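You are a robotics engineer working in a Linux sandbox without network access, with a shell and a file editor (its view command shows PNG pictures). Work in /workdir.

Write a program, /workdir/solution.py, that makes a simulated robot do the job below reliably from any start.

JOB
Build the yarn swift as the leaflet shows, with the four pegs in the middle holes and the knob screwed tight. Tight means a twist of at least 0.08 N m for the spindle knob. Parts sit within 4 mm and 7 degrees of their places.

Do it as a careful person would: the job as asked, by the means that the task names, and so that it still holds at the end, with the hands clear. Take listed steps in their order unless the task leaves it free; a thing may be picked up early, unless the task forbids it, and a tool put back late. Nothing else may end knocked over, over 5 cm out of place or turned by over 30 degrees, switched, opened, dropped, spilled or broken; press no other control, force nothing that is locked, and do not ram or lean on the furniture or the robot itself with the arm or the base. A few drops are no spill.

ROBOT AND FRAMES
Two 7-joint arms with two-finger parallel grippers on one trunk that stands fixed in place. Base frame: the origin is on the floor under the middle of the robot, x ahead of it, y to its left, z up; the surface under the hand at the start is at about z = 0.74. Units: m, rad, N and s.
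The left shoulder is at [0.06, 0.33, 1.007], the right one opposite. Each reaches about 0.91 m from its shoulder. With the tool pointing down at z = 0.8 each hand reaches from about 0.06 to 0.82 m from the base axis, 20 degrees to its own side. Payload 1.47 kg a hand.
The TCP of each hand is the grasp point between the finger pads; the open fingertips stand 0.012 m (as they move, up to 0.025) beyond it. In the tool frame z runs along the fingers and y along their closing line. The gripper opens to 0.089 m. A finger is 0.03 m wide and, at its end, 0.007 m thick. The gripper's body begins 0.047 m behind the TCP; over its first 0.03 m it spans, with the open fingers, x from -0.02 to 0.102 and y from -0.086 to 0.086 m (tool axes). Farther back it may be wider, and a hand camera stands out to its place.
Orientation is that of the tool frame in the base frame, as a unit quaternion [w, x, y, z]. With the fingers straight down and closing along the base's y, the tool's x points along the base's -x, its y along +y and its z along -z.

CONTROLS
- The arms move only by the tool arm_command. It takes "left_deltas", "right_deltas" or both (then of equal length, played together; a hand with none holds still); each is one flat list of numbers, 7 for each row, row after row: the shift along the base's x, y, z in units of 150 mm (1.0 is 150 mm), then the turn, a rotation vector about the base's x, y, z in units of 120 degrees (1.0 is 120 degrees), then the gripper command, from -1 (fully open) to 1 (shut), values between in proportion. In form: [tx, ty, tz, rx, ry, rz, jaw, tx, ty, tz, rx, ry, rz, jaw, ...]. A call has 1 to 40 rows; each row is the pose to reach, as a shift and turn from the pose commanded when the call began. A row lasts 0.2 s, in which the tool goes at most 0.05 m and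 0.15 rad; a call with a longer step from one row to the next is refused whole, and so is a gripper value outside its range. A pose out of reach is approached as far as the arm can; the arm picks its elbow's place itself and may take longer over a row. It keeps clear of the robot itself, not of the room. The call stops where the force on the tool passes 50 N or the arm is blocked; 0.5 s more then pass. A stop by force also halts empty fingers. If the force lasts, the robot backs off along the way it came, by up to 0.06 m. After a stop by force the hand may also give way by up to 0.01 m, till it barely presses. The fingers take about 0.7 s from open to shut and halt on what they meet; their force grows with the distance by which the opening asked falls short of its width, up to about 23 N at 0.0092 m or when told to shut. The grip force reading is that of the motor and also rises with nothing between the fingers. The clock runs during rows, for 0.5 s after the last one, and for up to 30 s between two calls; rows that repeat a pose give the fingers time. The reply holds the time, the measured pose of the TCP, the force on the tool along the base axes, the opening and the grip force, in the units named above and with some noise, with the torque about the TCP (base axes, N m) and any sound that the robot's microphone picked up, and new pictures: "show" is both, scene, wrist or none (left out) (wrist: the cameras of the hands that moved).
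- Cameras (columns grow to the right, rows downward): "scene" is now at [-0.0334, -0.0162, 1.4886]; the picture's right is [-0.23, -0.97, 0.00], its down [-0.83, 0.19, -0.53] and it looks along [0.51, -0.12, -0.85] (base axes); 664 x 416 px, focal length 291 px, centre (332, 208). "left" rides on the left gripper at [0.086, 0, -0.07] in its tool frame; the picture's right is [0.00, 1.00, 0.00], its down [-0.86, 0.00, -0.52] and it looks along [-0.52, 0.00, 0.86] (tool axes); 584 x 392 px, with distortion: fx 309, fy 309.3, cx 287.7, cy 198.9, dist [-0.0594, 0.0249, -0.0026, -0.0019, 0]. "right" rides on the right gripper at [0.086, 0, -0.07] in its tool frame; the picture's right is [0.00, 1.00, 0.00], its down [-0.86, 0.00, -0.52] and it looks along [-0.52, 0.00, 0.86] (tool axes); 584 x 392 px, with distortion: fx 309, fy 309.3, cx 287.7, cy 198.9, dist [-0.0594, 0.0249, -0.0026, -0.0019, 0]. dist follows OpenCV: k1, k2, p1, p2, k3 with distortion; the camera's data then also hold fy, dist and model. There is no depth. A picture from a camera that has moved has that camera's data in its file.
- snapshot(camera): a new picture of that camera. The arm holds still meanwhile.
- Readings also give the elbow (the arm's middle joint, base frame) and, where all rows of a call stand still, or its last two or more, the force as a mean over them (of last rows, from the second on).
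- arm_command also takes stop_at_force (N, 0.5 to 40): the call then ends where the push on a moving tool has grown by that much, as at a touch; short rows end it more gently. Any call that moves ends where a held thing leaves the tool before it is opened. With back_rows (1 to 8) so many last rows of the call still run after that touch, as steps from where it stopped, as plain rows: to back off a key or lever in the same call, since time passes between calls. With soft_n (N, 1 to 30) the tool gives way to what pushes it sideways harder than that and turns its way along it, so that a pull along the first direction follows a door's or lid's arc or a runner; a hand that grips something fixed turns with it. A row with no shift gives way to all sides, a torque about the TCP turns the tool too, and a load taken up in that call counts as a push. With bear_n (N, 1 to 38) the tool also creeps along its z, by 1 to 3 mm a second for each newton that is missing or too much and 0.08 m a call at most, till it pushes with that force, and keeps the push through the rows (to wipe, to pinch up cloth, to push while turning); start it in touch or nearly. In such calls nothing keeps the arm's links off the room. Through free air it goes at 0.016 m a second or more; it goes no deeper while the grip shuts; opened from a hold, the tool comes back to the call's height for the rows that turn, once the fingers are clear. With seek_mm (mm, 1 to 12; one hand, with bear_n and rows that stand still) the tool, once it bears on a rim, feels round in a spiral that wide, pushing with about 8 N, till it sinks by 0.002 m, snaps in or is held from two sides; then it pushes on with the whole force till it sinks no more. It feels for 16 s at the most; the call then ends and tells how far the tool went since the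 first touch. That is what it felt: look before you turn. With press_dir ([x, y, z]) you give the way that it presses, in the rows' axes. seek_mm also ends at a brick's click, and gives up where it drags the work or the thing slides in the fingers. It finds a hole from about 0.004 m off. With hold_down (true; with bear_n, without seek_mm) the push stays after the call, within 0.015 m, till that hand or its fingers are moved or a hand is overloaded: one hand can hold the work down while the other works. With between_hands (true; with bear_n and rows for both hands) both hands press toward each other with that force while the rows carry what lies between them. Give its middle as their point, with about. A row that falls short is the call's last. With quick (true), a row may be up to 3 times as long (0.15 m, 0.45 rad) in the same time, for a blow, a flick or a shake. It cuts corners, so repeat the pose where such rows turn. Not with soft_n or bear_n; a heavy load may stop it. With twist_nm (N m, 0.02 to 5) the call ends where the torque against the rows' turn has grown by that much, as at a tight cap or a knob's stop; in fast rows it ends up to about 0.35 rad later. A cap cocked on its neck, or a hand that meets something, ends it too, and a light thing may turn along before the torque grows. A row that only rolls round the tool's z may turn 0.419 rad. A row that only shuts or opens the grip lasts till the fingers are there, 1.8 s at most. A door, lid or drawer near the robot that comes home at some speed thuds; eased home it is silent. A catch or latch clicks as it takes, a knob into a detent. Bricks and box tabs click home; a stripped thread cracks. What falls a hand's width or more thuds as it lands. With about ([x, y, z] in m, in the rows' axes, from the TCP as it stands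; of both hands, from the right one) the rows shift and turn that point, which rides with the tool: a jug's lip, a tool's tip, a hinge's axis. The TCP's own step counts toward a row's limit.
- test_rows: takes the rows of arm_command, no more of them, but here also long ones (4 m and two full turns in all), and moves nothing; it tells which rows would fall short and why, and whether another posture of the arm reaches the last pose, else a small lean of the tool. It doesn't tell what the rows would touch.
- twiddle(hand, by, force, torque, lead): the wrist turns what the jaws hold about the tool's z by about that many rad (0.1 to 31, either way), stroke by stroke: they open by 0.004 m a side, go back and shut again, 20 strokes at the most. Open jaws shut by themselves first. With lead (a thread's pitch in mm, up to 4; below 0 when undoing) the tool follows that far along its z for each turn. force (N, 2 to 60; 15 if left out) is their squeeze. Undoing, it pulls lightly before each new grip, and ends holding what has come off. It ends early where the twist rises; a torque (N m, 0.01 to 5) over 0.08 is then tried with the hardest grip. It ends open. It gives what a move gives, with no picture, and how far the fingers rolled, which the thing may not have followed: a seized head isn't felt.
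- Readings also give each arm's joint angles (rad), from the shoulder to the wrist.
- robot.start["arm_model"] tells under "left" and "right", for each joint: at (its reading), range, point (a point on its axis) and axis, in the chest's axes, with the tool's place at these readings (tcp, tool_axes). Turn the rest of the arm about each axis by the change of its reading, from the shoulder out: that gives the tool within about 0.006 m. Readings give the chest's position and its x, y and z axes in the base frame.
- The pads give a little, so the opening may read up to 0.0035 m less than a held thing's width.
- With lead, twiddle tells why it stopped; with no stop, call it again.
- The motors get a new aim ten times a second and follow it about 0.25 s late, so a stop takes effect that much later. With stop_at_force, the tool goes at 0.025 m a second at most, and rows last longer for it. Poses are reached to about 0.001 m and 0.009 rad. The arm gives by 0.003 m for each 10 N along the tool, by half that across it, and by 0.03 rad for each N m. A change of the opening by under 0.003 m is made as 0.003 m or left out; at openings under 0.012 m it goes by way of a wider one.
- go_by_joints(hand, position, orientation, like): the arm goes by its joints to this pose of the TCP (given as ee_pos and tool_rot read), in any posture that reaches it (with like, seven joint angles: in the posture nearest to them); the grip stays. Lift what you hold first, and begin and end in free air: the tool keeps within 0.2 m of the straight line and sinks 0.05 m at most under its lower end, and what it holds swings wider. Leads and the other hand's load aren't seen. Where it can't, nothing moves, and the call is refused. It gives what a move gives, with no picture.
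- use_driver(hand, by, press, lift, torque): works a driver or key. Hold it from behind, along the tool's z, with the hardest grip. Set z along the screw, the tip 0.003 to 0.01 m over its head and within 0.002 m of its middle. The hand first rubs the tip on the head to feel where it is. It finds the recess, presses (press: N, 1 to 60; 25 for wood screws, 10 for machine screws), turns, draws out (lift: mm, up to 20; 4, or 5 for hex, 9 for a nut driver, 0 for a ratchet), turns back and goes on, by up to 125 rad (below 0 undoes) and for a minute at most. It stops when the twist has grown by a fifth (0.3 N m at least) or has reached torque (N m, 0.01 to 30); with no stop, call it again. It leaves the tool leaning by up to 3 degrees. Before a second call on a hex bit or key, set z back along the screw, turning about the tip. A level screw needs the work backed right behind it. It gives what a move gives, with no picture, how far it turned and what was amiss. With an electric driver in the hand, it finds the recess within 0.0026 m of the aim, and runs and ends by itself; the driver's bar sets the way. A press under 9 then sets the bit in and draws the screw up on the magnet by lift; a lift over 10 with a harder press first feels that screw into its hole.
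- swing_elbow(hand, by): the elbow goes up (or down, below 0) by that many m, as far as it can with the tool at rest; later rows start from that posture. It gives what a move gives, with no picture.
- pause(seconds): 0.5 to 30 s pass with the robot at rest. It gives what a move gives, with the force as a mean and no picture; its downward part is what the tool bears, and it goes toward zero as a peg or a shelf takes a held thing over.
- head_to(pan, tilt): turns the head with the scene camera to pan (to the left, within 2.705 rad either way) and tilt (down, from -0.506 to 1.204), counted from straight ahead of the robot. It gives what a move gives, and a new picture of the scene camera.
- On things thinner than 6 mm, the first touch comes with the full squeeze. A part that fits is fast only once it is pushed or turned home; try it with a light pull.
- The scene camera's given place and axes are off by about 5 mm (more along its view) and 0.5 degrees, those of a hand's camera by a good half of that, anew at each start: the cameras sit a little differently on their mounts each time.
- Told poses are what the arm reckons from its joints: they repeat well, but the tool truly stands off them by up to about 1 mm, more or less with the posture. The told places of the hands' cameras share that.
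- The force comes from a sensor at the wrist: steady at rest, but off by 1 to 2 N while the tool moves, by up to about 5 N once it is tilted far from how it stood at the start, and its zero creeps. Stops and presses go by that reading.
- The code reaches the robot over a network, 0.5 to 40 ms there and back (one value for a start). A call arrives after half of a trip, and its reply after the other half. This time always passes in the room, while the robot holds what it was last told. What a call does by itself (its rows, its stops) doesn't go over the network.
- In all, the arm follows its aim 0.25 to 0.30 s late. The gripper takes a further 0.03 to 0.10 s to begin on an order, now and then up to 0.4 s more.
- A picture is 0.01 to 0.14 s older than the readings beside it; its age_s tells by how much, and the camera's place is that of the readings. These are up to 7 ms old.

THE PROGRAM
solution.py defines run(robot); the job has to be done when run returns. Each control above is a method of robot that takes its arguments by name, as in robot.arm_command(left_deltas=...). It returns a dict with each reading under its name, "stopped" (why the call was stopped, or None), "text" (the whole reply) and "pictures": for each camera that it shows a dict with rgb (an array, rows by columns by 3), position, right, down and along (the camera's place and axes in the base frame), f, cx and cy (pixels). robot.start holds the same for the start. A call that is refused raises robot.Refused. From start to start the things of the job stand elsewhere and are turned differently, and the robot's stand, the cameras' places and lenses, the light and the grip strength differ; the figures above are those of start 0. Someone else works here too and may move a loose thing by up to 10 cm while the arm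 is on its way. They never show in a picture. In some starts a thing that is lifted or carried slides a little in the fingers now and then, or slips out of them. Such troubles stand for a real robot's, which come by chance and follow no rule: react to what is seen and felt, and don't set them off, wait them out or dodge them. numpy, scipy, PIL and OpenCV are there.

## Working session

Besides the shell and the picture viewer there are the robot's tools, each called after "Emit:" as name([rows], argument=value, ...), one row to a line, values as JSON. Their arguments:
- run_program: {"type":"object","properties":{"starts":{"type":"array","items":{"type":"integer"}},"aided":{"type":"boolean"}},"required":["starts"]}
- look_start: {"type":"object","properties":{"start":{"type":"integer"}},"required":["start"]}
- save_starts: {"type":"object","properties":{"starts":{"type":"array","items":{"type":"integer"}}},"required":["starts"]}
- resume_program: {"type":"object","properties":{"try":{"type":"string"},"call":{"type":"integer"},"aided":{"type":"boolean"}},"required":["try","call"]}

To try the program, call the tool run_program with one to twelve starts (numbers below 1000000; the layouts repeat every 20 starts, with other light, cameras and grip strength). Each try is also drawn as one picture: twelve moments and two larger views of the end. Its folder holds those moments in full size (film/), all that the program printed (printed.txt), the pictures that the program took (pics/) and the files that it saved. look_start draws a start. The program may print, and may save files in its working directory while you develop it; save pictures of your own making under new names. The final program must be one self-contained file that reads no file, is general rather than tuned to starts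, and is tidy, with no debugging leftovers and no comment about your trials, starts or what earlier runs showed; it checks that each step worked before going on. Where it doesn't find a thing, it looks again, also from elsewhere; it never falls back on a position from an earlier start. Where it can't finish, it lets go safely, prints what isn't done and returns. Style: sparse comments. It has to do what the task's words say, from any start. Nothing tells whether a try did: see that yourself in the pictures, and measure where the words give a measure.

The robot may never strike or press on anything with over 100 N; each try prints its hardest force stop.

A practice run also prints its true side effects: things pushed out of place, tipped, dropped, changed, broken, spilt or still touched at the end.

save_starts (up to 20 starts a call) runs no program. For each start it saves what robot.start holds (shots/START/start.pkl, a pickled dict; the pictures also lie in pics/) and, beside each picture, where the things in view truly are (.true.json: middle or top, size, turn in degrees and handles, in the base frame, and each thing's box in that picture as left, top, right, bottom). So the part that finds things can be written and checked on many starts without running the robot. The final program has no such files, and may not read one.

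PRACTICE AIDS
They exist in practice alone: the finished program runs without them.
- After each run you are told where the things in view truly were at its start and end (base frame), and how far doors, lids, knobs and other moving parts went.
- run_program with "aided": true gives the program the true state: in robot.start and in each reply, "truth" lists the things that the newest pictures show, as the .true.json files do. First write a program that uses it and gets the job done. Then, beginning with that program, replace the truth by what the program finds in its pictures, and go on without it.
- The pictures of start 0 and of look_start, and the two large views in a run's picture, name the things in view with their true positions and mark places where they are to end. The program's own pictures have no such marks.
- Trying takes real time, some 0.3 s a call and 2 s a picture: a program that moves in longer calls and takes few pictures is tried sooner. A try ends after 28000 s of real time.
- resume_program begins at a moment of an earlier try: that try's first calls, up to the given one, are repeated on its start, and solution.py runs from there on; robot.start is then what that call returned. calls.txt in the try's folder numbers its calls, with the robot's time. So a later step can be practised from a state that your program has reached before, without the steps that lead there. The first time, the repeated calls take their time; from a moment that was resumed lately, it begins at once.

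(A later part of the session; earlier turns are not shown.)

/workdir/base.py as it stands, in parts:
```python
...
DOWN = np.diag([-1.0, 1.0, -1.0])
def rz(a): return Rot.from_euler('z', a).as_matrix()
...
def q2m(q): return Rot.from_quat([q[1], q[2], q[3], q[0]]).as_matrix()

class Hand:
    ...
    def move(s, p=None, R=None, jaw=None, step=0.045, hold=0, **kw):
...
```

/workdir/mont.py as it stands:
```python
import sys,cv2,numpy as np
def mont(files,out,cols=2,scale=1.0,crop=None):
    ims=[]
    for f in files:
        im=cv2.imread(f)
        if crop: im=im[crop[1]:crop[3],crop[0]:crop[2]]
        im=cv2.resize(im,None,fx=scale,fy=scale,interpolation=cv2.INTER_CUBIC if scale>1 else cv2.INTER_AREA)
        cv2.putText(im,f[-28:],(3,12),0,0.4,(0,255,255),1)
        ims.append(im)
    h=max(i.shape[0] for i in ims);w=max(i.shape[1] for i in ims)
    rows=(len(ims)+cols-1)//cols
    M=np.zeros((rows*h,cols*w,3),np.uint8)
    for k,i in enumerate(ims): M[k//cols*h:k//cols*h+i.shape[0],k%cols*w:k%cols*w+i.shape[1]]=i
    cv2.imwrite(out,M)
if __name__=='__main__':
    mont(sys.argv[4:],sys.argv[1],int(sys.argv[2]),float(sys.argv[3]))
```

Emit:
run_program(starts=[0], aided=true)

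```text
start 0: the program ran to its end; ended at 46 s after 36 calls; force stops 0; side effects: none; picture: runs/002_start0/film.png
truly, at the start (base frame, m): spindle foot middle [0.343, -0.015, 0.772], turned -15.0 degrees; cross foot middle [0.438, -0.274, 0.749], turned 23.0 degrees; spacer ring middle [0.284, -0.358, 0.75], turned -82.0 degrees; swift arm middle [0.4, 0.077, 0.748], turned 3.0 degrees; swift arm middle [0.407, 0.173, 0.748], turned 3.0 degrees; yarn peg middle [0.467, -0.385, 0.792], turned -81.0 degrees; yarn peg middle [0.476, -0.441, 0.792], turned -81.0 degrees; yarn peg middle [0.523, -0.377, 0.792], turned -81.0 degrees; yarn peg middle [0.532, -0.432, 0.792], turned -81.0 degrees; spindle knob middle [0.353, -0.403, 0.751], turned 127.0 degrees; leaflet middle [0.686, -0.146, 0.873], turned -88.0 degrees; pen blank middle [0.373, -0.527, 0.762], turned -90.0 degrees; pen blank middle [0.373, -0.583, 0.762], turned -90.0 degrees; pen rest middle [0.404, -0.555, 0.75], turned -90.0 degrees; peg holder middle [0.499, -0.409, 0.751], turned -81.0 degrees; end knob middle [0.304, -0.695, 0.747], turned -90.0 degrees
truly, at the end (base frame, m): spindle foot middle [0.313, -0.07, 0.772], turned -18.0 degrees; cross foot middle [0.438, -0.274, 0.749], turned 23.0 degrees; spacer ring middle [0.284, -0.358, 0.75], turned -82.0 degrees; swift arm middle [0.4, 0.077, 0.748], turned 3.0 degrees; swift arm middle [0.407, 0.173, 0.748], turned 3.0 degrees; yarn peg middle [0.467, -0.385, 0.792], turned -81.0 degrees; yarn peg middle [0.476, -0.441, 0.792], turned -81.0 degrees; yarn peg middle [0.523, -0.377, 0.792], turned -81.0 degrees; yarn peg middle [0.532, -0.432, 0.792], turned -81.0 degrees; spindle knob middle [0.353, -0.403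, 0.751], turned 127.0 degrees; peg holder middle [0.499, -0.409, 0.751], turned -81.0 degrees; pen blank middle [0.373, -0.527, 0.762], turned -90.0 degrees; pen rest middle [0.404, -0.555, 0.75], turned -90.0 degrees; pen blank middle [0.373, -0.583, 0.762], turned -90.0 degrees; leaflet middle [0.686, -0.146, 0.873], turned -88.0 degrees; pen block middle [0.434, -0.725, 0.759], turned -90.0 degrees
, 2.998]
right_elbow: [0.1199, -0.351, 1.298]
right joints allow a turn about the tool's z of: [0.0, -6.283]
chest position: [0.0, -0.0, 1.0071]
chest axes: [[1.0, 0.0, 0.0], [0.0, 1.0, 0.0], [0.0, 0.0, 1.0]]
head pan, tilt: [-0.232, 1.018]
[{'name': 'spindle foot', 'centre': [0.313, -0.07, 0.772], 'size': [0.22, 0.036, 0.064], 'yaw': -18.0, 'tilt': 0, 'foot_top_z': [0.74, 0.804]}, {'name': 'cross foot', 'centre': [0.438, -0.274, 0.749], 'size': [0.22, 0.036, 0.018], 'yaw': 23.0, 'tilt': 180, 'foot_top_z': [0.74, 0.758]}, {'name': 'spacer ring', 'centre': [0.284, -0.358, 0.75], 'size': [0.048, 0.048, 0.02], 'yaw': -82.0, 'tilt': 0, 'foot_top_z': [0.74, 0.76]}, {'name': 'swift arm', 'centre': [0.4, 0.077, 0.748], 'size': [0.32, 0.03, 0.016], 'yaw': 3.0, 'tilt': 0, 'foot_top_z': [0.74, 0.756]}, {'name': 'swift arm', 'centre': [0.407, 0.173, 0.748], 'size': [0.32, 0.03, 0.016], 'yaw': 3.0, 'tilt': 180, 'foot_top_z': [0.74, 0.756]}, {'name': 'yarn peg', 'centre': [0.467, -0.385, 0.792], 'size': [0.016, 0.016, 0.09], 'yaw': -81.0, 'tilt': 0, 'foot_top_z': [0.747, 0.837]}, {'name': 'yarn peg', 'centre': [0.476, -0.441, 0.792], 'size': [0.016, 0.016, 0.09], 'yaw': -81.0, 'tilt': 0, 'foot_top_z': [0.747, 0.837]}, {'name': 'yarn peg', 'centre': [0.523, -0.377, 0.792], 'size': [0.016, 0.016, 0.09], 'yaw': -81.0, 'tilt': 0, 'foot_top_z': [0.747, 0.837]}, {'name': 'yarn peg', 'centre':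 [0.532, -0.432, 0.792], 'size': [0.016, 0.016, 0.09], 'yaw': -81.0, 'tilt': 0, 'foot_top_z': [0.747, 0.837]}, {'name': 'spindle knob', 'centre': [0.353, -0.403, 0.751], 'size': [0.031, 0.031, 0.022], 'yaw': 127.0, 'tilt': 0, 'foot_top_z': [0.74, 0.762]}, {'name': 'peg holder', 'centre': [0.499, -0.409, 0.751], 'size': [0.096, 0.096, 0.022], 'yaw': -81.0, 'tilt': 0, 'foot_top_z': [0.74, 0.762]}, {'name': 'pen blank', 'centre': [0.373, -0.527, 0.762], 'size': [0.012, 0.012, 0.163], 'yaw': -90.0, 'tilt': 90, 'foot_top_z': [0.754, 0.77]}, {'name': 'pen rest', 'centre': [0.404, -0.555, 0.75], 'size': [0.104, 0.08, 0.021], 'yaw': -90.0, 'tilt': 0, 'foot_top_z': [0.74, 0.761]}, {'name': 'pen blank', 'centre': [0.373, -0.583, 0.762], 'size': [0.012, 0.012, 0.163], 'yaw': -90.0, 'tilt': 90, 'foot_top_z': [0.754, 0.77]}, {'name': 'leaflet', 'centre': [0.686, -0.146, 0.873], 'size': [0.42, 0.193, 0.265], 'yaw': -88.0, 'tilt': 0, 'foot_top_z': [0.74, 1.005]}, {'name': 'pen block', 'centre': [0.434, -0.725, 0.759], 'size': [0.14, 0.066, 0.038], 'yaw': -90.0, 'tilt': 0, 'foot_top_z': [0.74, 0.778]}]
```

```bash
cd /workdir; ls runs/002_start0 runs/002_start0/pics; head -40 runs/002_start0/printed.txt; cat runs/002_start0/calls.txt | cut -c1-150 | head; python3 mont.py v/a.png 3 1.1 runs/002_start0/pics/00[1-7]_left.png
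```

```text
runs/002_start0:
calls.txt
film
film.png
pics
printed.txt
solution.py

runs/002_start0/pics:
000_left.json
000_left.png
000_right.json
000_right.png
000_scene.json
000_scene.png
001_left.json
001_left.png
002_left.json
002_left.png
003_left.json
003_left.png
005_left.json
005_left.png
006_left.json
006_left.png
007_left.json
007_left.png
008_left.json
008_left.png
013_left.json
013_left.png
017_left.json
017_left.png
020_left.json
020_left.png
024_left.json
024_left.png
028_left.json
028_left.png
031_left.json
031_left.png
037_right.json
037_right.png
040_right.json
040_right.png
044_right.json
044_right.png
clock: 1.8
left_ee_pos: [0.4998, -0.1464, 0.9803]
left_tool_rot: [0.294, -0.001, 0.956, 0.002]
left_contact_force: [0.0, 0.1, -0.2]
left_ft_torque: [0.01, 0.03, -0.01]
left_opening: 0.0888
left_grip_force: 0.0
left_joint angles: [0.897, 0.368, 0.066, 1.672, -0.691, 0.857, -1.784]
left_elbow: [0.154, 0.2069, 1.2609]
right_ee_pos: [0.3652, -0.4764, 1.0905]
right_tool_rot: [0.001, -0.001, 1.0, 0.0]
right_contact_force: [0.0, -0.1, -0.1]
right_ft_torque: [0.02, 0.0, -0.01]
right_opening: 0.0888
right_grip_force: 0.1
right_joint angles: [-1.117, -0.553, 0.485, 2.126, 0.25, 1.517, 2.433]
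right_elbow: [0.0321, -0.216, 1.281]
left joints allow a turn about the tool's z of: [1.222, -5.76]
chest position: [0.0, -0.0, 1.0071]
chest axes: [[1.0, -0.0001, 0.0], [0.0001, 1.0, 0.0], [0.0, 0.0, 1.0]]
head pan, tilt: [-0.232, 1.018]
dict_keys(['stopped', 'text', 'clock', 'left_ee_pos', 'left_tool_rot', 'left_contact_force', 'left_ft_torque', 'left_opening', 'left_grip_force', 'left_joint angles', 'left_elbow', 'right_ee_pos', 'right_tool_rot', 'right_contact_force', 'right_ft_torque', 'right_opening', 'right_grip_force', 'right_joint angles', 'right_elbow', "left joints allow a turn about the tool's z of", 'chest position', 'chest axes', 'head pan, tilt', 'truth', 'pictures'])
clock: 45.9
left_ee_pos: [0.2987, 0.2037, 0.9975]
left_tool_rot: [0.0, -0.001, 1.0, -0.001]
left_contact_force: [0.0, -0.2, -0.2]
left_ft_torque: [0.04, 0.0, 0.01]
left_opening: 0.0888
left_grip_force: 0.0
left_joint angles: [0.382, -0.735, 0.08, 2.571, 0.056, 1.304, -2.712]
left_elbow: [-0.088, 0.3852, 1.259]
right_ee_pos: [0.4988, -0.4087, 0.8802]
right_tool_rot: [0.0, -0.001, 1.0, 0.0]
right_contact_force: [0.0, 0.0, -0.4]
right_ft_torque: [0.02, 0.01, -0.01]
right_opening: 0.0888
right_grip_force: 0.1
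right_joint angles: [-0.953, 0.051, 0.78, 2.265, -0.047, 0.84, 2.998]
right_elbow: [0.1199, -0.351, 1.298]
right joints allow a turn about the tool's z of: [0.0, -6.283]
1 1.8 s arm_command
2 3.9 s arm_command
3 5.6 s arm_command
4 7.0 s arm_command
5 8.1 s arm_command
6 9.6 s arm_command
7 10.7 s arm_command
8 12.2 s arm_command
9 13.5 s arm_command
10 14.9 s arm_command
```

View /workdir/runs/002_start0/film.png

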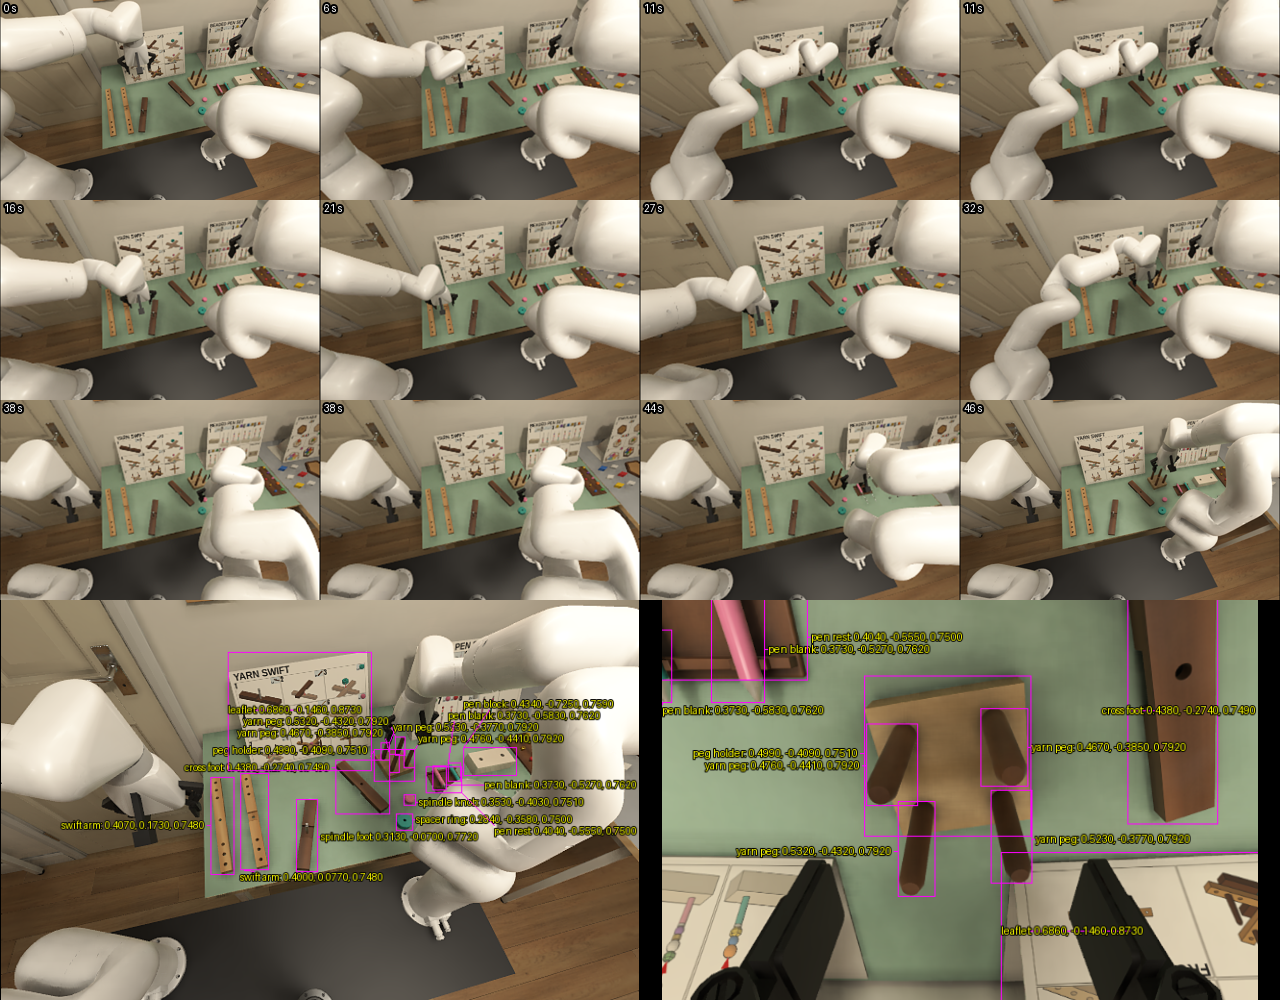

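```bash
cd /workdir; python3 -c "
import cv2,numpy as np
d='runs/002_start0/pics/'
ims=[cv2.resize(cv2.imread(d+'%03d_left.png'%i)[::-1,::-1],None,fx=1.6,fy=1.6,interpolation=cv2.INTER_CUBIC) for i in (1,2,5,7)]
cv2.imwrite('v/a.png',np.vstack([np.hstack(ims[:2]),np.hstack(ims[2:])]))
"; python3 mont.py v/b.png 3 1.1 runs/002_start0/pics/0{13,17,20,24,28,31}_left.png runs/002_start0/pics/0{37,40,44}_right.png
```

```text
(no output)
```

View /workdir/v/a.png

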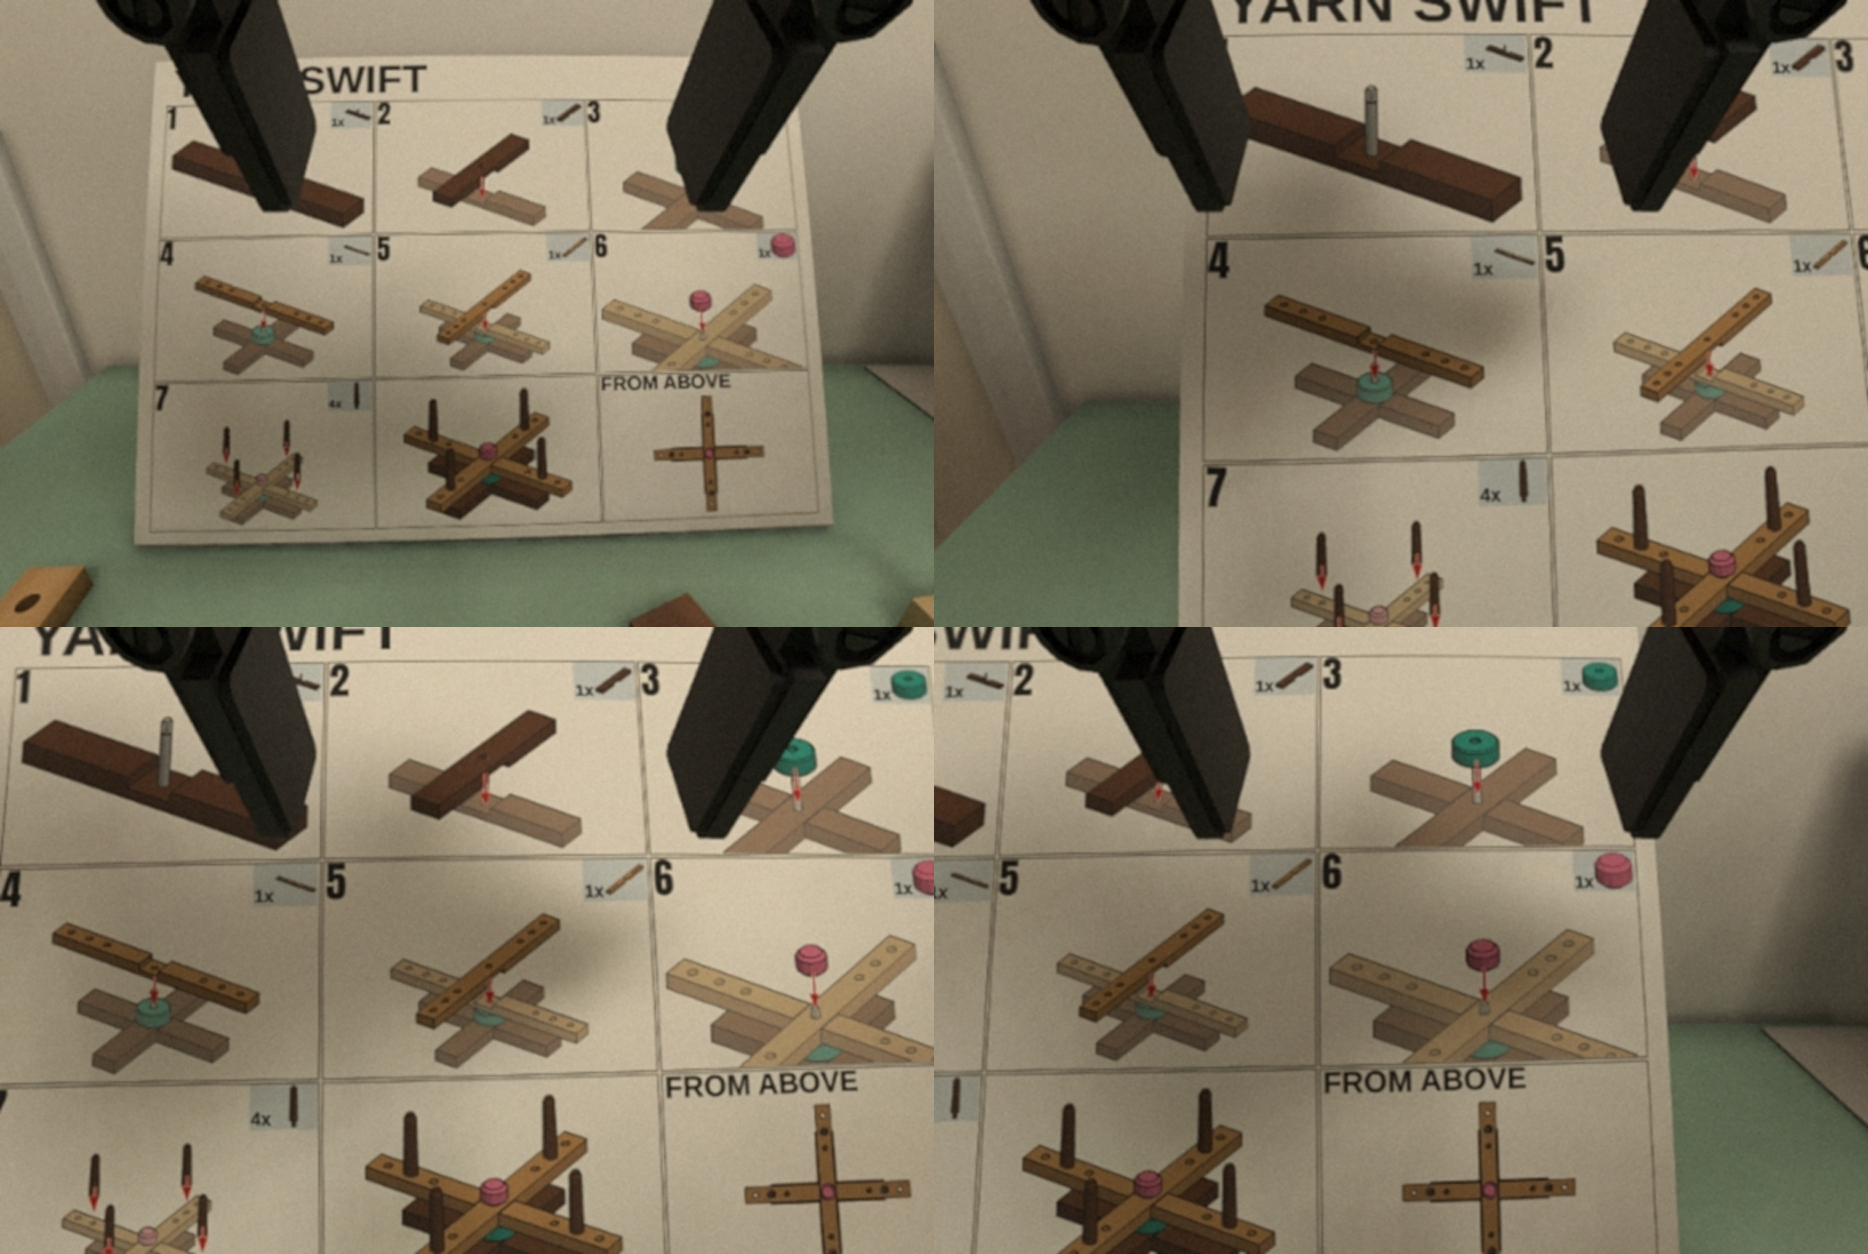

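View /workdir/v/b.png

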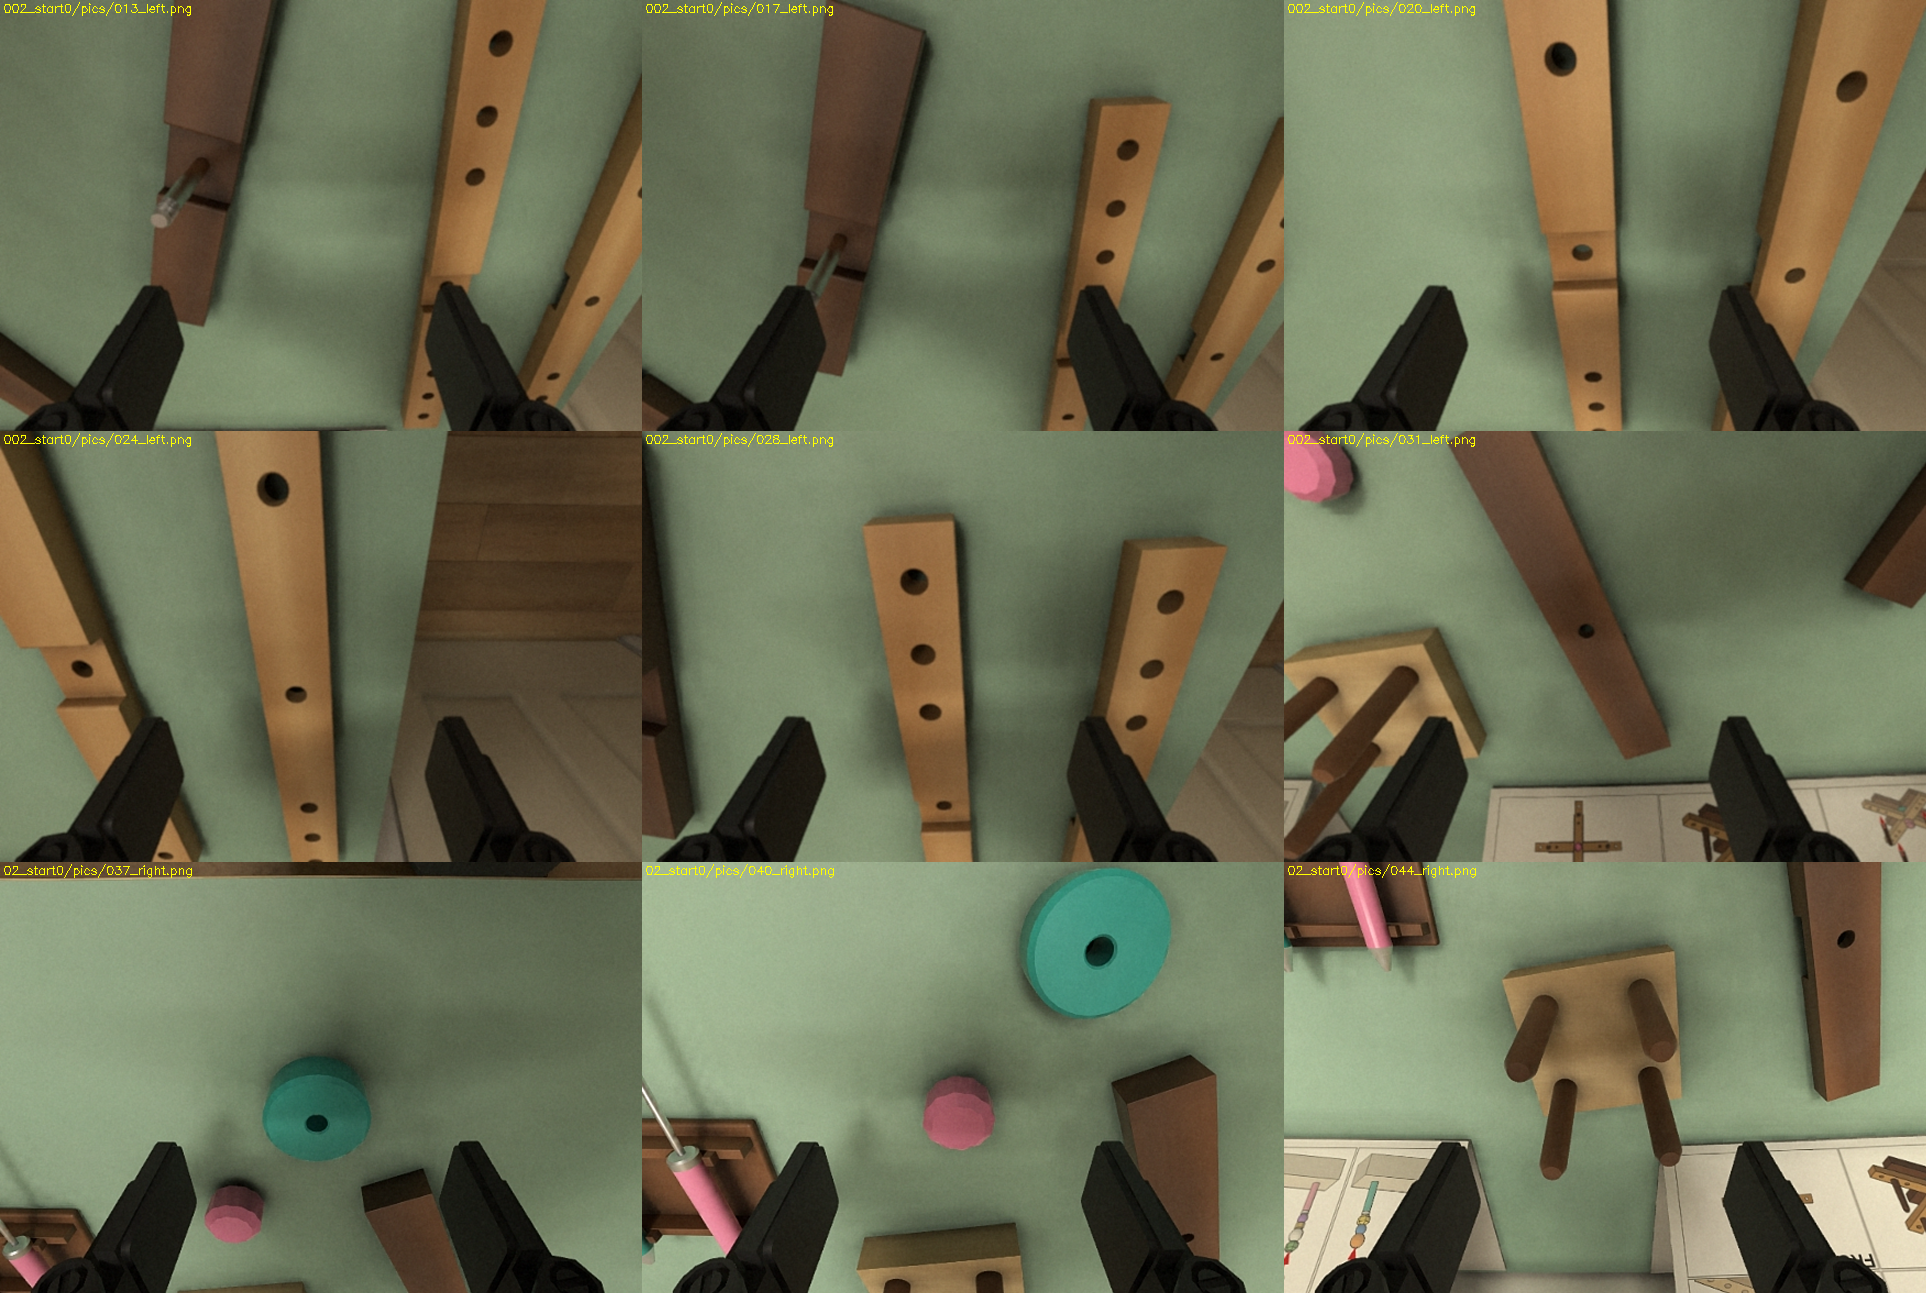

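```bash
cd /workdir; python3 -c "
import cv2,numpy as np
d='runs/002_start0/pics/'
def c(f,x,y,s=60,k=5): 
    im=cv2.imread(d+f+'.png'); im=cv2.copyMakeBorder(im,100,100,100,100,0); return cv2.resize(im[y+100-s:y+100+s,x+100-s:x+100+s],None,fx=k,fy=k,interpolation=cv2.INTER_CUBIC)
a=[c('013_left',170,170),c('020_left',272,235),c('020_left',252,55),c('040_right',290,228),c('040_right',415,78),c('044_right',320,150)]
cv2.imwrite('v/a.png',np.vstack([np.hstack(a[:3]),np.hstack(a[3:])]))
"; for s in $(seq 0 19); do python3 -c "
import pickle,numpy as np
d=pickle.load(open('shots/$s/start.pkl','rb'));p=d['pictures']
from base import *
R=q2m(d['left_tool_rot']);c=p['left']
print($s,d['left_ee_pos'],d['right_ee_pos'],d['left_tool_rot'],d['left_joint angles'][:3],d['right_joint angles'][:3],d['head pan, tilt'],p['scene']['position'],p['scene']['f'],c['f'],p['right']['f'],(R.T@(c['position']-d['left_ee_pos'])).round(4),(R.T@c['along']).round(3),d['chest position'])
"; done
```

```text
0 [0.4617, -0.0343, 0.9924] [0.3653, -0.4763, 1.0905] [0.0, 0.0, 1.0, 0.0] [0.627, 0.23, 0.124] [-1.117, -0.553, 0.485] [-0.232, 1.018] [-0.0334 -0.0162  1.4886] 290.7 309.0 309.0 [ 0.0865  0.0001 -0.0697] [-0.517 -0.001  0.856] [0.0, -0.0, 1.0071]
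1 [0.4663, 0.2102, 1.0026] [0.4366, -0.1541, 1.0161] [0.0, 0.0, 1.0, 0.001] [1.384, -0.335, -0.977] [1.454, -0.351, -0.892] [0.099, 0.922] [-0.0259  0.0075  1.4956] 262.4 309.0 309.0 [ 0.0863  0.0001 -0.0695] [-0.517  0.001  0.856] [0.0, -0.0001, 1.0069]
2 [0.4384, 0.1465, 1.0273] [0.4322, -0.1662, 1.0026] [-0.001, -0.001, 1.0, 0.0] [0.7, -0.199, -0.227] [1.445, -0.401, -0.901] [0.162, 0.923] [-0.0267  0.0123  1.4954] 320.4 309.0 309.0 [ 0.0864  0.0001 -0.0694] [-0.517  0.     0.856] [0.0, 0.0, 1.0069]
3 [0.4449, 0.129, 1.0162] [0.4668, -0.2596, 0.9907] [0.0, -0.001, 1.0, 0.0] [0.866, -0.155, -0.36] [1.318, -0.421, -1.007] [0.033, 0.993] [-0.03    0.0025  1.4904] 253.0 309.0 309.0 [ 0.0862  0.0004 -0.0696] [-0.517  0.     0.856] [-0.0, -0.0001, 1.007]
4 [0.4627, 0.0124, 1.0449] [0.4312, -0.4874, 1.0183] [0.001, 0.0, 1.0, 0.0] [0.459, 0.117, 0.225] [-1.26, -0.358, 0.747] [-0.295, 1.042] [-0.0361 -0.02    1.4869] 287.7 309.0 309.0 [ 0.0864 -0.0002 -0.0695] [-0.517 -0.002  0.856] [0.0, 0.0001, 1.0069]
5 [0.4613, 0.037, 1.0044] [0.371, -0.2761, 1.0903] [0.0, 0.0, 1.0, 0.0] [0.431, 0.07, 0.206] [1.272, -0.82, -0.684] [-0.22, 0.988] [-0.0313 -0.0159  1.4907] 256.7 309.0 309.0 [ 0.0864 -0.0002 -0.0693] [-0.517  0.     0.856] [-0.0, -0.0002, 1.0071]
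6 [0.3905, 0.0308, 1.0903] [0.3577, -0.294, 1.09] [0.0, -0.001, 1.0, 0.0] [0.595, -0.11, 0.131] [0.997, -0.768, -0.557] [-0.166, 0.915] [-0.0261 -0.0127  1.4962] 332.8 309.0 309.0 [ 0.0864  0.0004 -0.0697] [-0.519 -0.001  0.855] [-0.0001, 0.0001, 1.0071]
7 [0.4459, 0.1246, 1.0515] [0.4083, -0.2184, 1.0818] [0.0, 0.0, 1.0, 0.0] [0.922, -0.157, -0.398] [1.365, -0.6, -0.768] [0.127, 0.988] [-0.0302  0.0092  1.4907] 337.8 309.0 309.0 [ 0.0862 -0.0003 -0.0695] [-0.517 -0.     0.856] [-0.0, -0.0001, 1.007]
8 [0.4998, 0.0267, 1.0597] [0.4121, -0.4715, 1.0504] [0.001, 0.002, 1.0, 0.001] [0.274, 0.206, 0.379] [-1.279, -0.482, 0.719] [-0.239, 0.888] [-0.0259 -0.0186  1.4981] 334.3 309.0 309.0 [ 0.0865 -0.     -0.0696] [-0.519 -0.003  0.855] [-0.0001, 0.0002, 1.0072]
9 [0.4547, 0.0864, 1.0395] [0.3859, -0.2566, 1.0678] [0.0, 0.0, 1.0, 0.0] [0.503, -0.052, 0.049] [1.279, -0.747, -0.726] [-0.195, 1.042] [-0.0345 -0.0134  1.4869] 332.4 309.0 309.0 [ 0.0863 -0.0003 -0.0695] [-0.518  0.001  0.856] [0.0002, -0.0, 1.007]
10 [0.3763, 0.1084, 1.0891] [0.4718, -0.221, 0.984] [0.001, 0.0, 1.0, -0.001] [1.054, -0.337, -0.363] [1.337, -0.298, -0.986] [0.003, 0.963] [-2.8100e-02  2.0000e-04  1.4925e+00] 278.4 309.0 309.0 [ 0.0864  0.0001 -0.0695] [-0.517  0.     0.856] [0.0002, 0.0001, 1.0071]
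11 [0.4414, 0.1388, 1.0219] [0.4032, -0.227, 1.0884] [0.0, -0.001, 1.0, 0.0] [0.703, -0.176, -0.22] [1.36, -0.632, -0.756] [0.103, 0.976] [-0.0292  0.0075  1.4917] 264.4 309.0 309.0 [ 0.086   0.0004 -0.0696] [-0.516 -0.001  0.856] [-0.0, 0.0001, 1.007]
12 [0.4621, 0.0296, 1.0293] [0.3885, -0.3528, 1.0905] [0.0, -0.002, 1.0, 0.0] [0.422, 0.08, 0.229] [-1.117, -0.738, 0.688] [-0.199, 0.913] [-0.0266 -0.0152  1.4962] 257.1 309.0 309.0 [ 0.0863  0.0001 -0.0698] [-0.517 -0.     0.856] [-0.0002, -0.0001, 1.0072]
13 [0.4665, 0.2806, 0.9976] [0.4448, -0.1279, 0.9905] [0.001, 0.001, 1.0, 0.0] [1.347, -0.503, -1.044] [0.728, -0.134, -0.232] [0.239, 1.084] [-0.038   0.0156  1.4841] 264.6 309.0 309.0 [ 0.0862 -0.0001 -0.0697] [-0.517  0.001  0.856] [0.0001, -0.0001, 1.007]
14 [0.4621, 0.0165, 0.9933] [0.407, -0.3437, 1.0814] [0.0, 0.001, 1.0, -0.001] [0.398, 0.122, 0.279] [-1.145, -0.705, 0.757] [0.026, 1.026] [-0.0322  0.0018  1.4879] 269.3 309.0 309.0 [ 0.0865  0.0001 -0.0698] [-0.518  0.001  0.855] [0.0001, -0.0, 1.0069]
15 [0.4505, 0.1074, 1.0277] [0.3884, -0.2515, 1.0908] [0.0, -0.001, 1.0, 0.0] [0.483, -0.098, 0.033] [1.314, -0.726, -0.719] [0.016, 0.927] [-2.5900e-02  1.1000e-03  1.4952e+00] 315.8 309.0 309.0 [ 0.0867  0.0003 -0.0696] [-0.517 -0.002  0.856] [-0.0, 0.0002, 1.0071]
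16 [0.3825, 0.0841, 1.0759] [0.3809, -0.2631, 1.0599] [0.0, 0.0, 1.0, -0.001] [0.737, -0.25, -0.073] [1.265, -0.78, -0.723] [-0.052, 1.031] [-0.0327 -0.0037  1.4875] 305.9 309.0 309.0 [ 0.0865 -0.0002 -0.0697] [-0.517  0.     0.856] [0.0001, -0.0, 1.0071]
17 [0.5038, 0.0093, 1.0535] [0.4822, -0.4403, 1.0236] [0.0, -0.001, 1.0, 0.0] [0.311, 0.257, 0.375] [-1.065, -0.197, 0.745] [-0.298, 0.873] [-0.0262 -0.0234  1.4995] 271.2 309.0 309.0 [ 0.086  -0.     -0.0697] [-0.518 -0.001  0.855] [-0.0, -0.0, 1.007]
18 [0.3802, 0.093, 1.0748] [0.283, -0.6631, 1.0531] [0.0, 0.0, 1.0, 0.002] [0.819, -0.274, -0.154] [-0.623, -0.283, -0.311] [-0.063, 0.888] [-0.0238 -0.0049  1.4981] 332.2 309.0 309.0 [ 0.0864 -0.0002 -0.0699] [-0.517 -0.     0.856] [-0.0, -0.0001, 1.0071]
19 [0.3837, 0.0779, 1.0814] [0.4426, -0.2982, 1.0296] [0.0, 0.0, 1.0, 0.0] [0.75, -0.232, -0.077] [1.332, -0.67, -0.956] [-0.133, 0.873] [-0.0234 -0.0105  1.4995] 310.9 309.0 309.0 [ 0.0864 -0.0003 -0.0693] [-0.518  0.002  0.856] [0.0002, 0.0, 1.0069]
```

View /workdir/v/a.png

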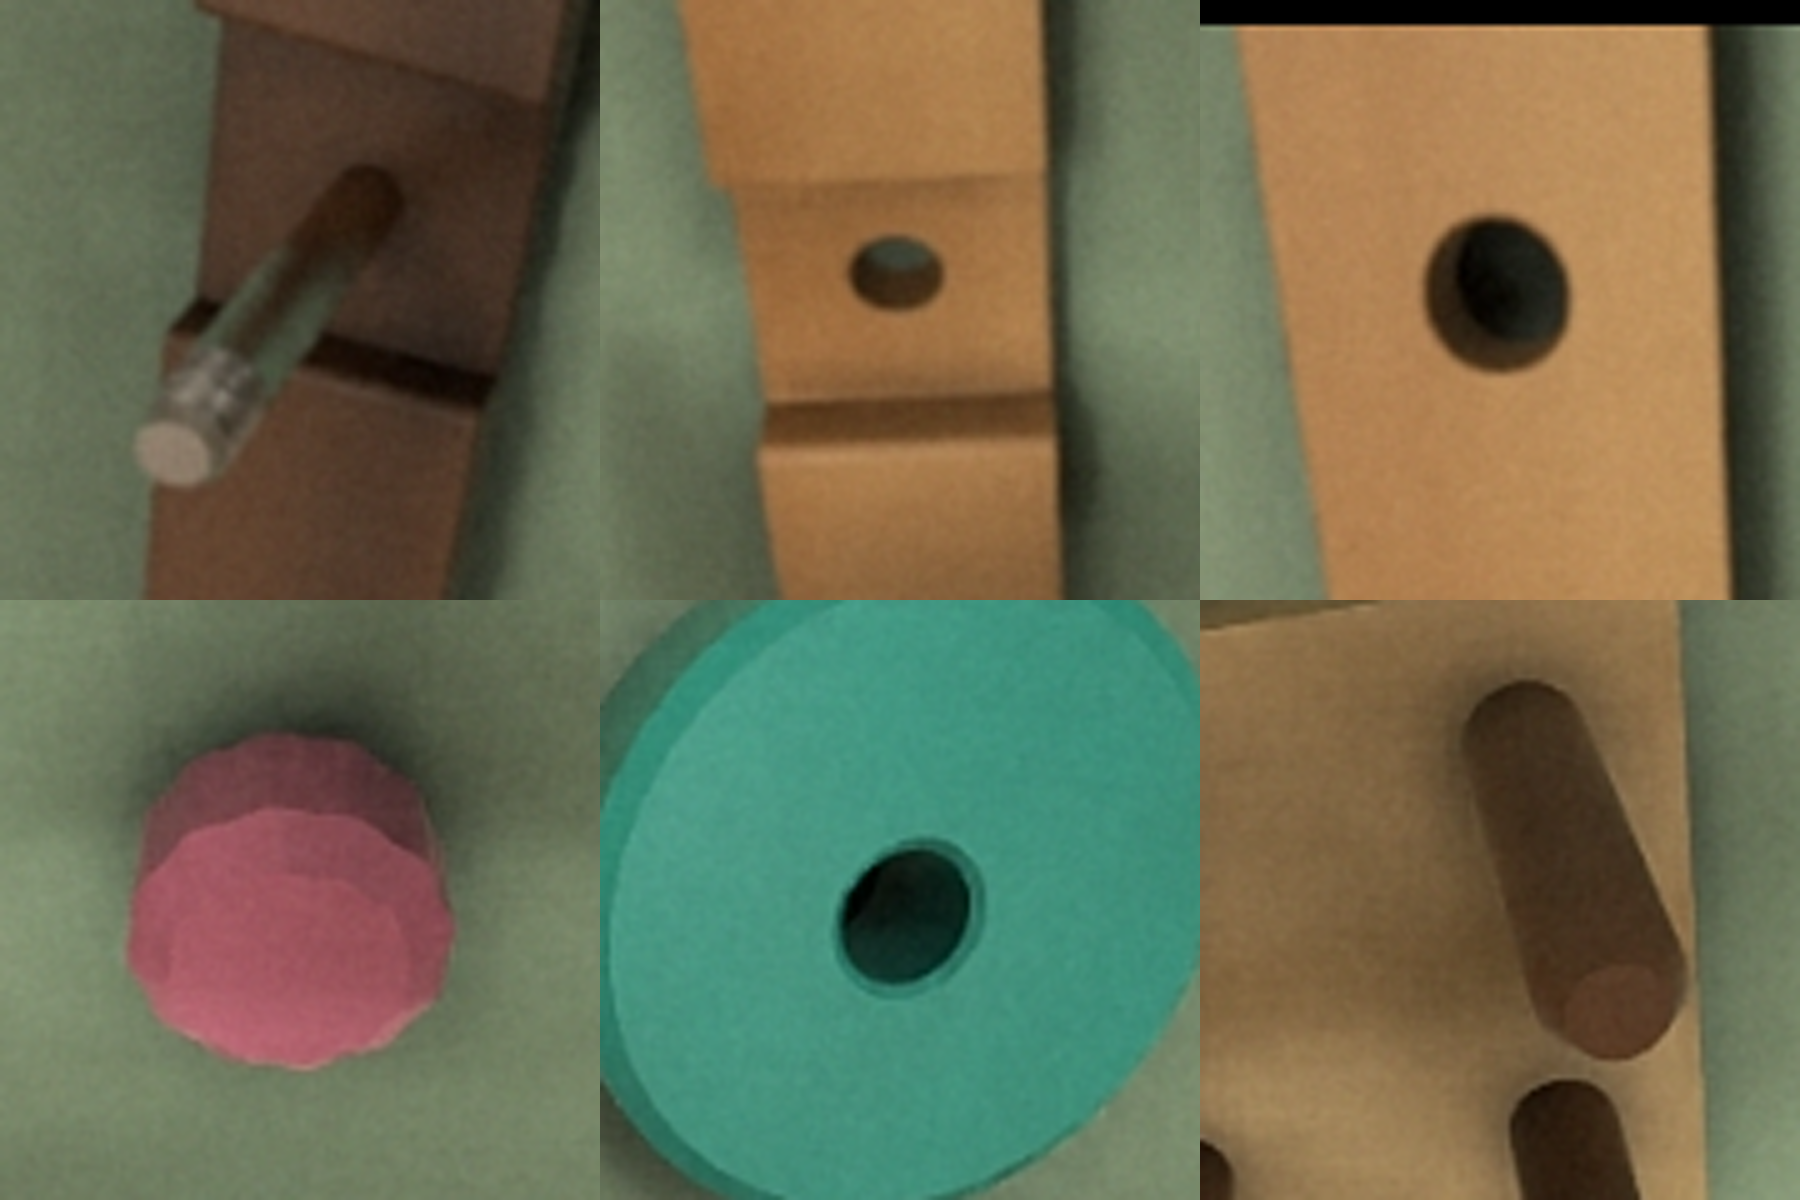

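```bash
cd /workdir; cat > e2.py <<'E'
def run(robot):
    L = Hand(robot, 'left'); Rr = Hand(robot, 'right')
    log = []
    def shot(h, tag):
        r = h.move(show='wrist', hold=1)
        log.append((tag, h.side, {k: v for k, v in r.items()}))
        return r
    L.move([0.3, 0.5, 1.0]); Rr.move([0.3, -0.5, 1.0]); print(L.r['text'], Rr.r['text'])
    r = robot.head_to(pan=0, tilt=0.97); log.append(('scene', 'scene', r))
    T = {}
    for t in r['truth']: T.setdefault(t['name'], []).append(np.array(t['centre']))
    def yawto(h, a0, a1):
        for a in np.linspace(a0, a1, int(abs(a1 - a0) / 2) + 2)[1:]: h.move(R=rz(a) @ DOWN)
    L.move([0.42, 0.15, 0.92]); cur = 0
    for name, i in (('swift arm', 0), ('swift arm', 1), ('spindle foot', 0)):
        c = T[name][i]
        for yaw, z in ((0.3, 0.84), (1.6, 0.87), (3.0, 0.84), (4.4, 0.87)):
            L.move([L.p[0], L.p[1], 0.9]); yawto(L, cur, yaw); cur = yaw
            L.move([c[0] - 0.03, c[1], 0.9]); L.move([c[0] - 0.03, c[1], z]); shot(L, name + str(i))
    L.move([L.p[0], L.p[1], 0.95]); L.move([0.3, 0.5, 1.0])
    Rr.move([0.4, -0.3, 0.95]); cur = 0
    for name in ('cross foot', 'spacer ring', 'spindle knob'):
        c = T[name][0]
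        for yaw, z in ((0.7, 0.83), (2.0, 0.85), (3.3, 0.83), (4.8, 0.85)):
            Rr.move([Rr.p[0], Rr.p[1], 0.92]); yawto(Rr, cur, yaw); cur = yaw
            Rr.move([c[0], c[1], 0.92]); Rr.move([c[0], c[1], z + 0.02]); shot(Rr, name)
    Rr.move([Rr.p[0], Rr.p[1], 0.92]); yawto(Rr, cur, 0.6)
    c = T['yarn peg'][0]
    Rr.move([c[0], c[1], 0.92]); shot(Rr, 'pegs')
    for jaw in (-0.5, 0, 0.3, 0.6, 1, -1):
        Rr.move(jaw=jaw); r = shot(Rr, 'jaw'); print(jaw, r['right_opening'], r['right_grip_force'])
    pickle.dump(log, open('log.pkl', 'wb'))
E
cat base.py e2.py > solution.py
```

```text
(no output)
```

Emit:
run_program(starts=[5], aided=true)

```text
start 5: the program ran to its end; ended at 206 s after 153 calls; force stops 0; side effects: none; picture: runs/003_start5/film.png
truly, at the start (base frame, m): spindle foot middle [0.432, 0.005, 0.772], turned 162.0 degrees; cross foot middle [0.432, -0.136, 0.749], turned -5.0 degrees; spacer ring middle [0.475, -0.295, 0.75], turned -103.0 degrees; swift arm middle [0.49, 0.139, 0.748], turned 6.0 degrees; swift arm middle [0.501, 0.27, 0.748], turned 7.0 degrees; yarn peg middle [0.56, -0.284, 0.792], turned -79.0 degrees; yarn peg middle [0.571, -0.339, 0.792], turned -79.0 degrees; yarn peg middle [0.615, -0.274, 0.792], turned -79.0 degrees; yarn peg middle [0.626, -0.329, 0.792], turned -79.0 degrees; spindle knob middle [0.342, -0.377, 0.751], turned 57.0 degrees; leaflet middle [0.777, -0.006, 0.873], turned -90.0 degrees; pen blank middle [0.473, -0.427, 0.762], turned -90.0 degrees; peg holder middle [0.593, -0.307, 0.751], turned -79.0 degrees; pen blank middle [0.473, -0.483, 0.762], turned -90.0 degrees; pen rest middle [0.504, -0.455, 0.75], turned -90.0 degrees
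truly, at the end (base frame, m): spindle foot middle [0.432, 0.005, 0.772], turned 162.0 degrees; cross foot middle [0.432, -0.136, 0.749], turned -5.0 degrees; spacer ring middle [0.475, -0.295, 0.75], turned -103.0 degrees; swift arm middle [0.49, 0.139, 0.748], turned 6.0 degrees; swift arm middle [0.501, 0.27, 0.748], turned 7.0 degrees; yarn peg middle [0.56, -0.284, 0.792], turned -79.0 degrees; yarn peg middle [0.571, -0.339, 0.792], turned -79.0 degrees; yarn peg middle [0.615, -0.274, 0.792], turned -79.0 degrees; yarn peg middle [0.626, -0.329, 0.792], turned -79.0 degrees; spindle knob middle [0.342, -0.377, 0.751], turned 57.0 degrees; peg holder middle [0.593, -0.307, 0.751], turned -79.0 degrees; pen blank middle [0.473, -0.427, 0.762], turned -90.0 degrees; pen blank middle [0.473, -0.483, 0.762], turned -90.0 degrees; pen rest middle [0.504, -0.455, 0.75], turned -90.0 degrees; leaflet middle [0.777, -0.006, 0.873], turned -90.0 degrees
clock: 3.6
left_ee_pos: [0.2997, 0.4998, 1.0005]
left_tool_rot: [0.0, 0.0, 1.0, 0.0]
left_contact_force: [0.0, 0.1, 0.0]
left_ft_torque: [-0.02, 0.0, 0.0]
left_opening: 0.0889
left_grip_force: 0.1
left_joint angles: [0.578, -1.072, -0.803, 2.447, -0.684, 1.593, -3.04]
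left_elbow: [-0.1201, 0.493, 1.179]
right_ee_pos: [0.371, -0.2764, 1.0902]
right_tool_rot: [0.001, -0.002, 1.0, 0.0]
right_contact_force: [0.1, 0.0, 0.0]
right_ft_torque: [0.0, 0.01, 0.0]
right_opening: 0.0889
right_grip_force: 0.0
right_joint angles: [1.272, -0.82, -0.684, 2.157, -0.485, 1.665, -2.429]
right_elbow: [0.0369, -0.518, 1.237]
left joints allow a turn about the tool's z of: [0.698, -6.283]
chest position: [-0.0, -0.0002, 1.0071]
chest axes: [[1.0, 0.0, 0.0], [0.0, 1.0, 0.0], [0.0, 0.0, 1.0]]
head pan, tilt: [-0.22, 0.988] clock: 6.1
left_ee_pos: [0.2997, 0.4999, 1.0005]
left_tool_rot: [0.0, 0.0, 1.0, 0.0]
left_contact_force: [-0.2, 0.1, 0.1]
left_ft_torque: [-0.02, -0.02, 0.0]
left_opening: 0.0889
left_grip_force: 0.0
left_joint angles: [0.578, -1.072, -0.803, 2.447, -0.684, 1.595, -3.04]
left_elbow: [-0.1201, 0.493, 1.179]
right_ee_pos: [0.3004, -0.4999, 0.9999]
right_tool_rot: [0.0, -0.002, 1.0, 0.0]
right_contact_force: [0.2, 0.0, -0.1]
right_ft_torque: [0.0, 0.04, 0.0]
right_opening: 0.0889
right_grip_force: 0.0
right_joint angles: [0.862, -1.346, -0.845, 2.409, -0.859, 1.841, -2.827]
right_elbow: [-0.0907, -0.566, 1.1058]
right joints allow a turn about the tool's z of: [6.283, -0.698]
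chest position: [-0.0, -0.0002, 1.0071]
chest axes: [[1.0, 0.0, 0.0], [0.0, 1.0, 0.0], [0.0, 0.0, 1.0]]
head pan, tilt: [-0.22, 0.988]
-0.5 0.0668 0.0
0 0.0447 0.1
0.3 0.0307 0.0
0.6 0.0179 0.0
1 0.0 20.2
-1 0.0889 0.0
```

```bash
cd /workdir; ls runs/003_start5; python3 mont.py v/a.png 5 0.66 $(ls runs/003_start5/pics/*.png | tail -n +4)
```

```text
calls.txt
film
film.png
log.pkl
pics
printed.txt
solution.py
```

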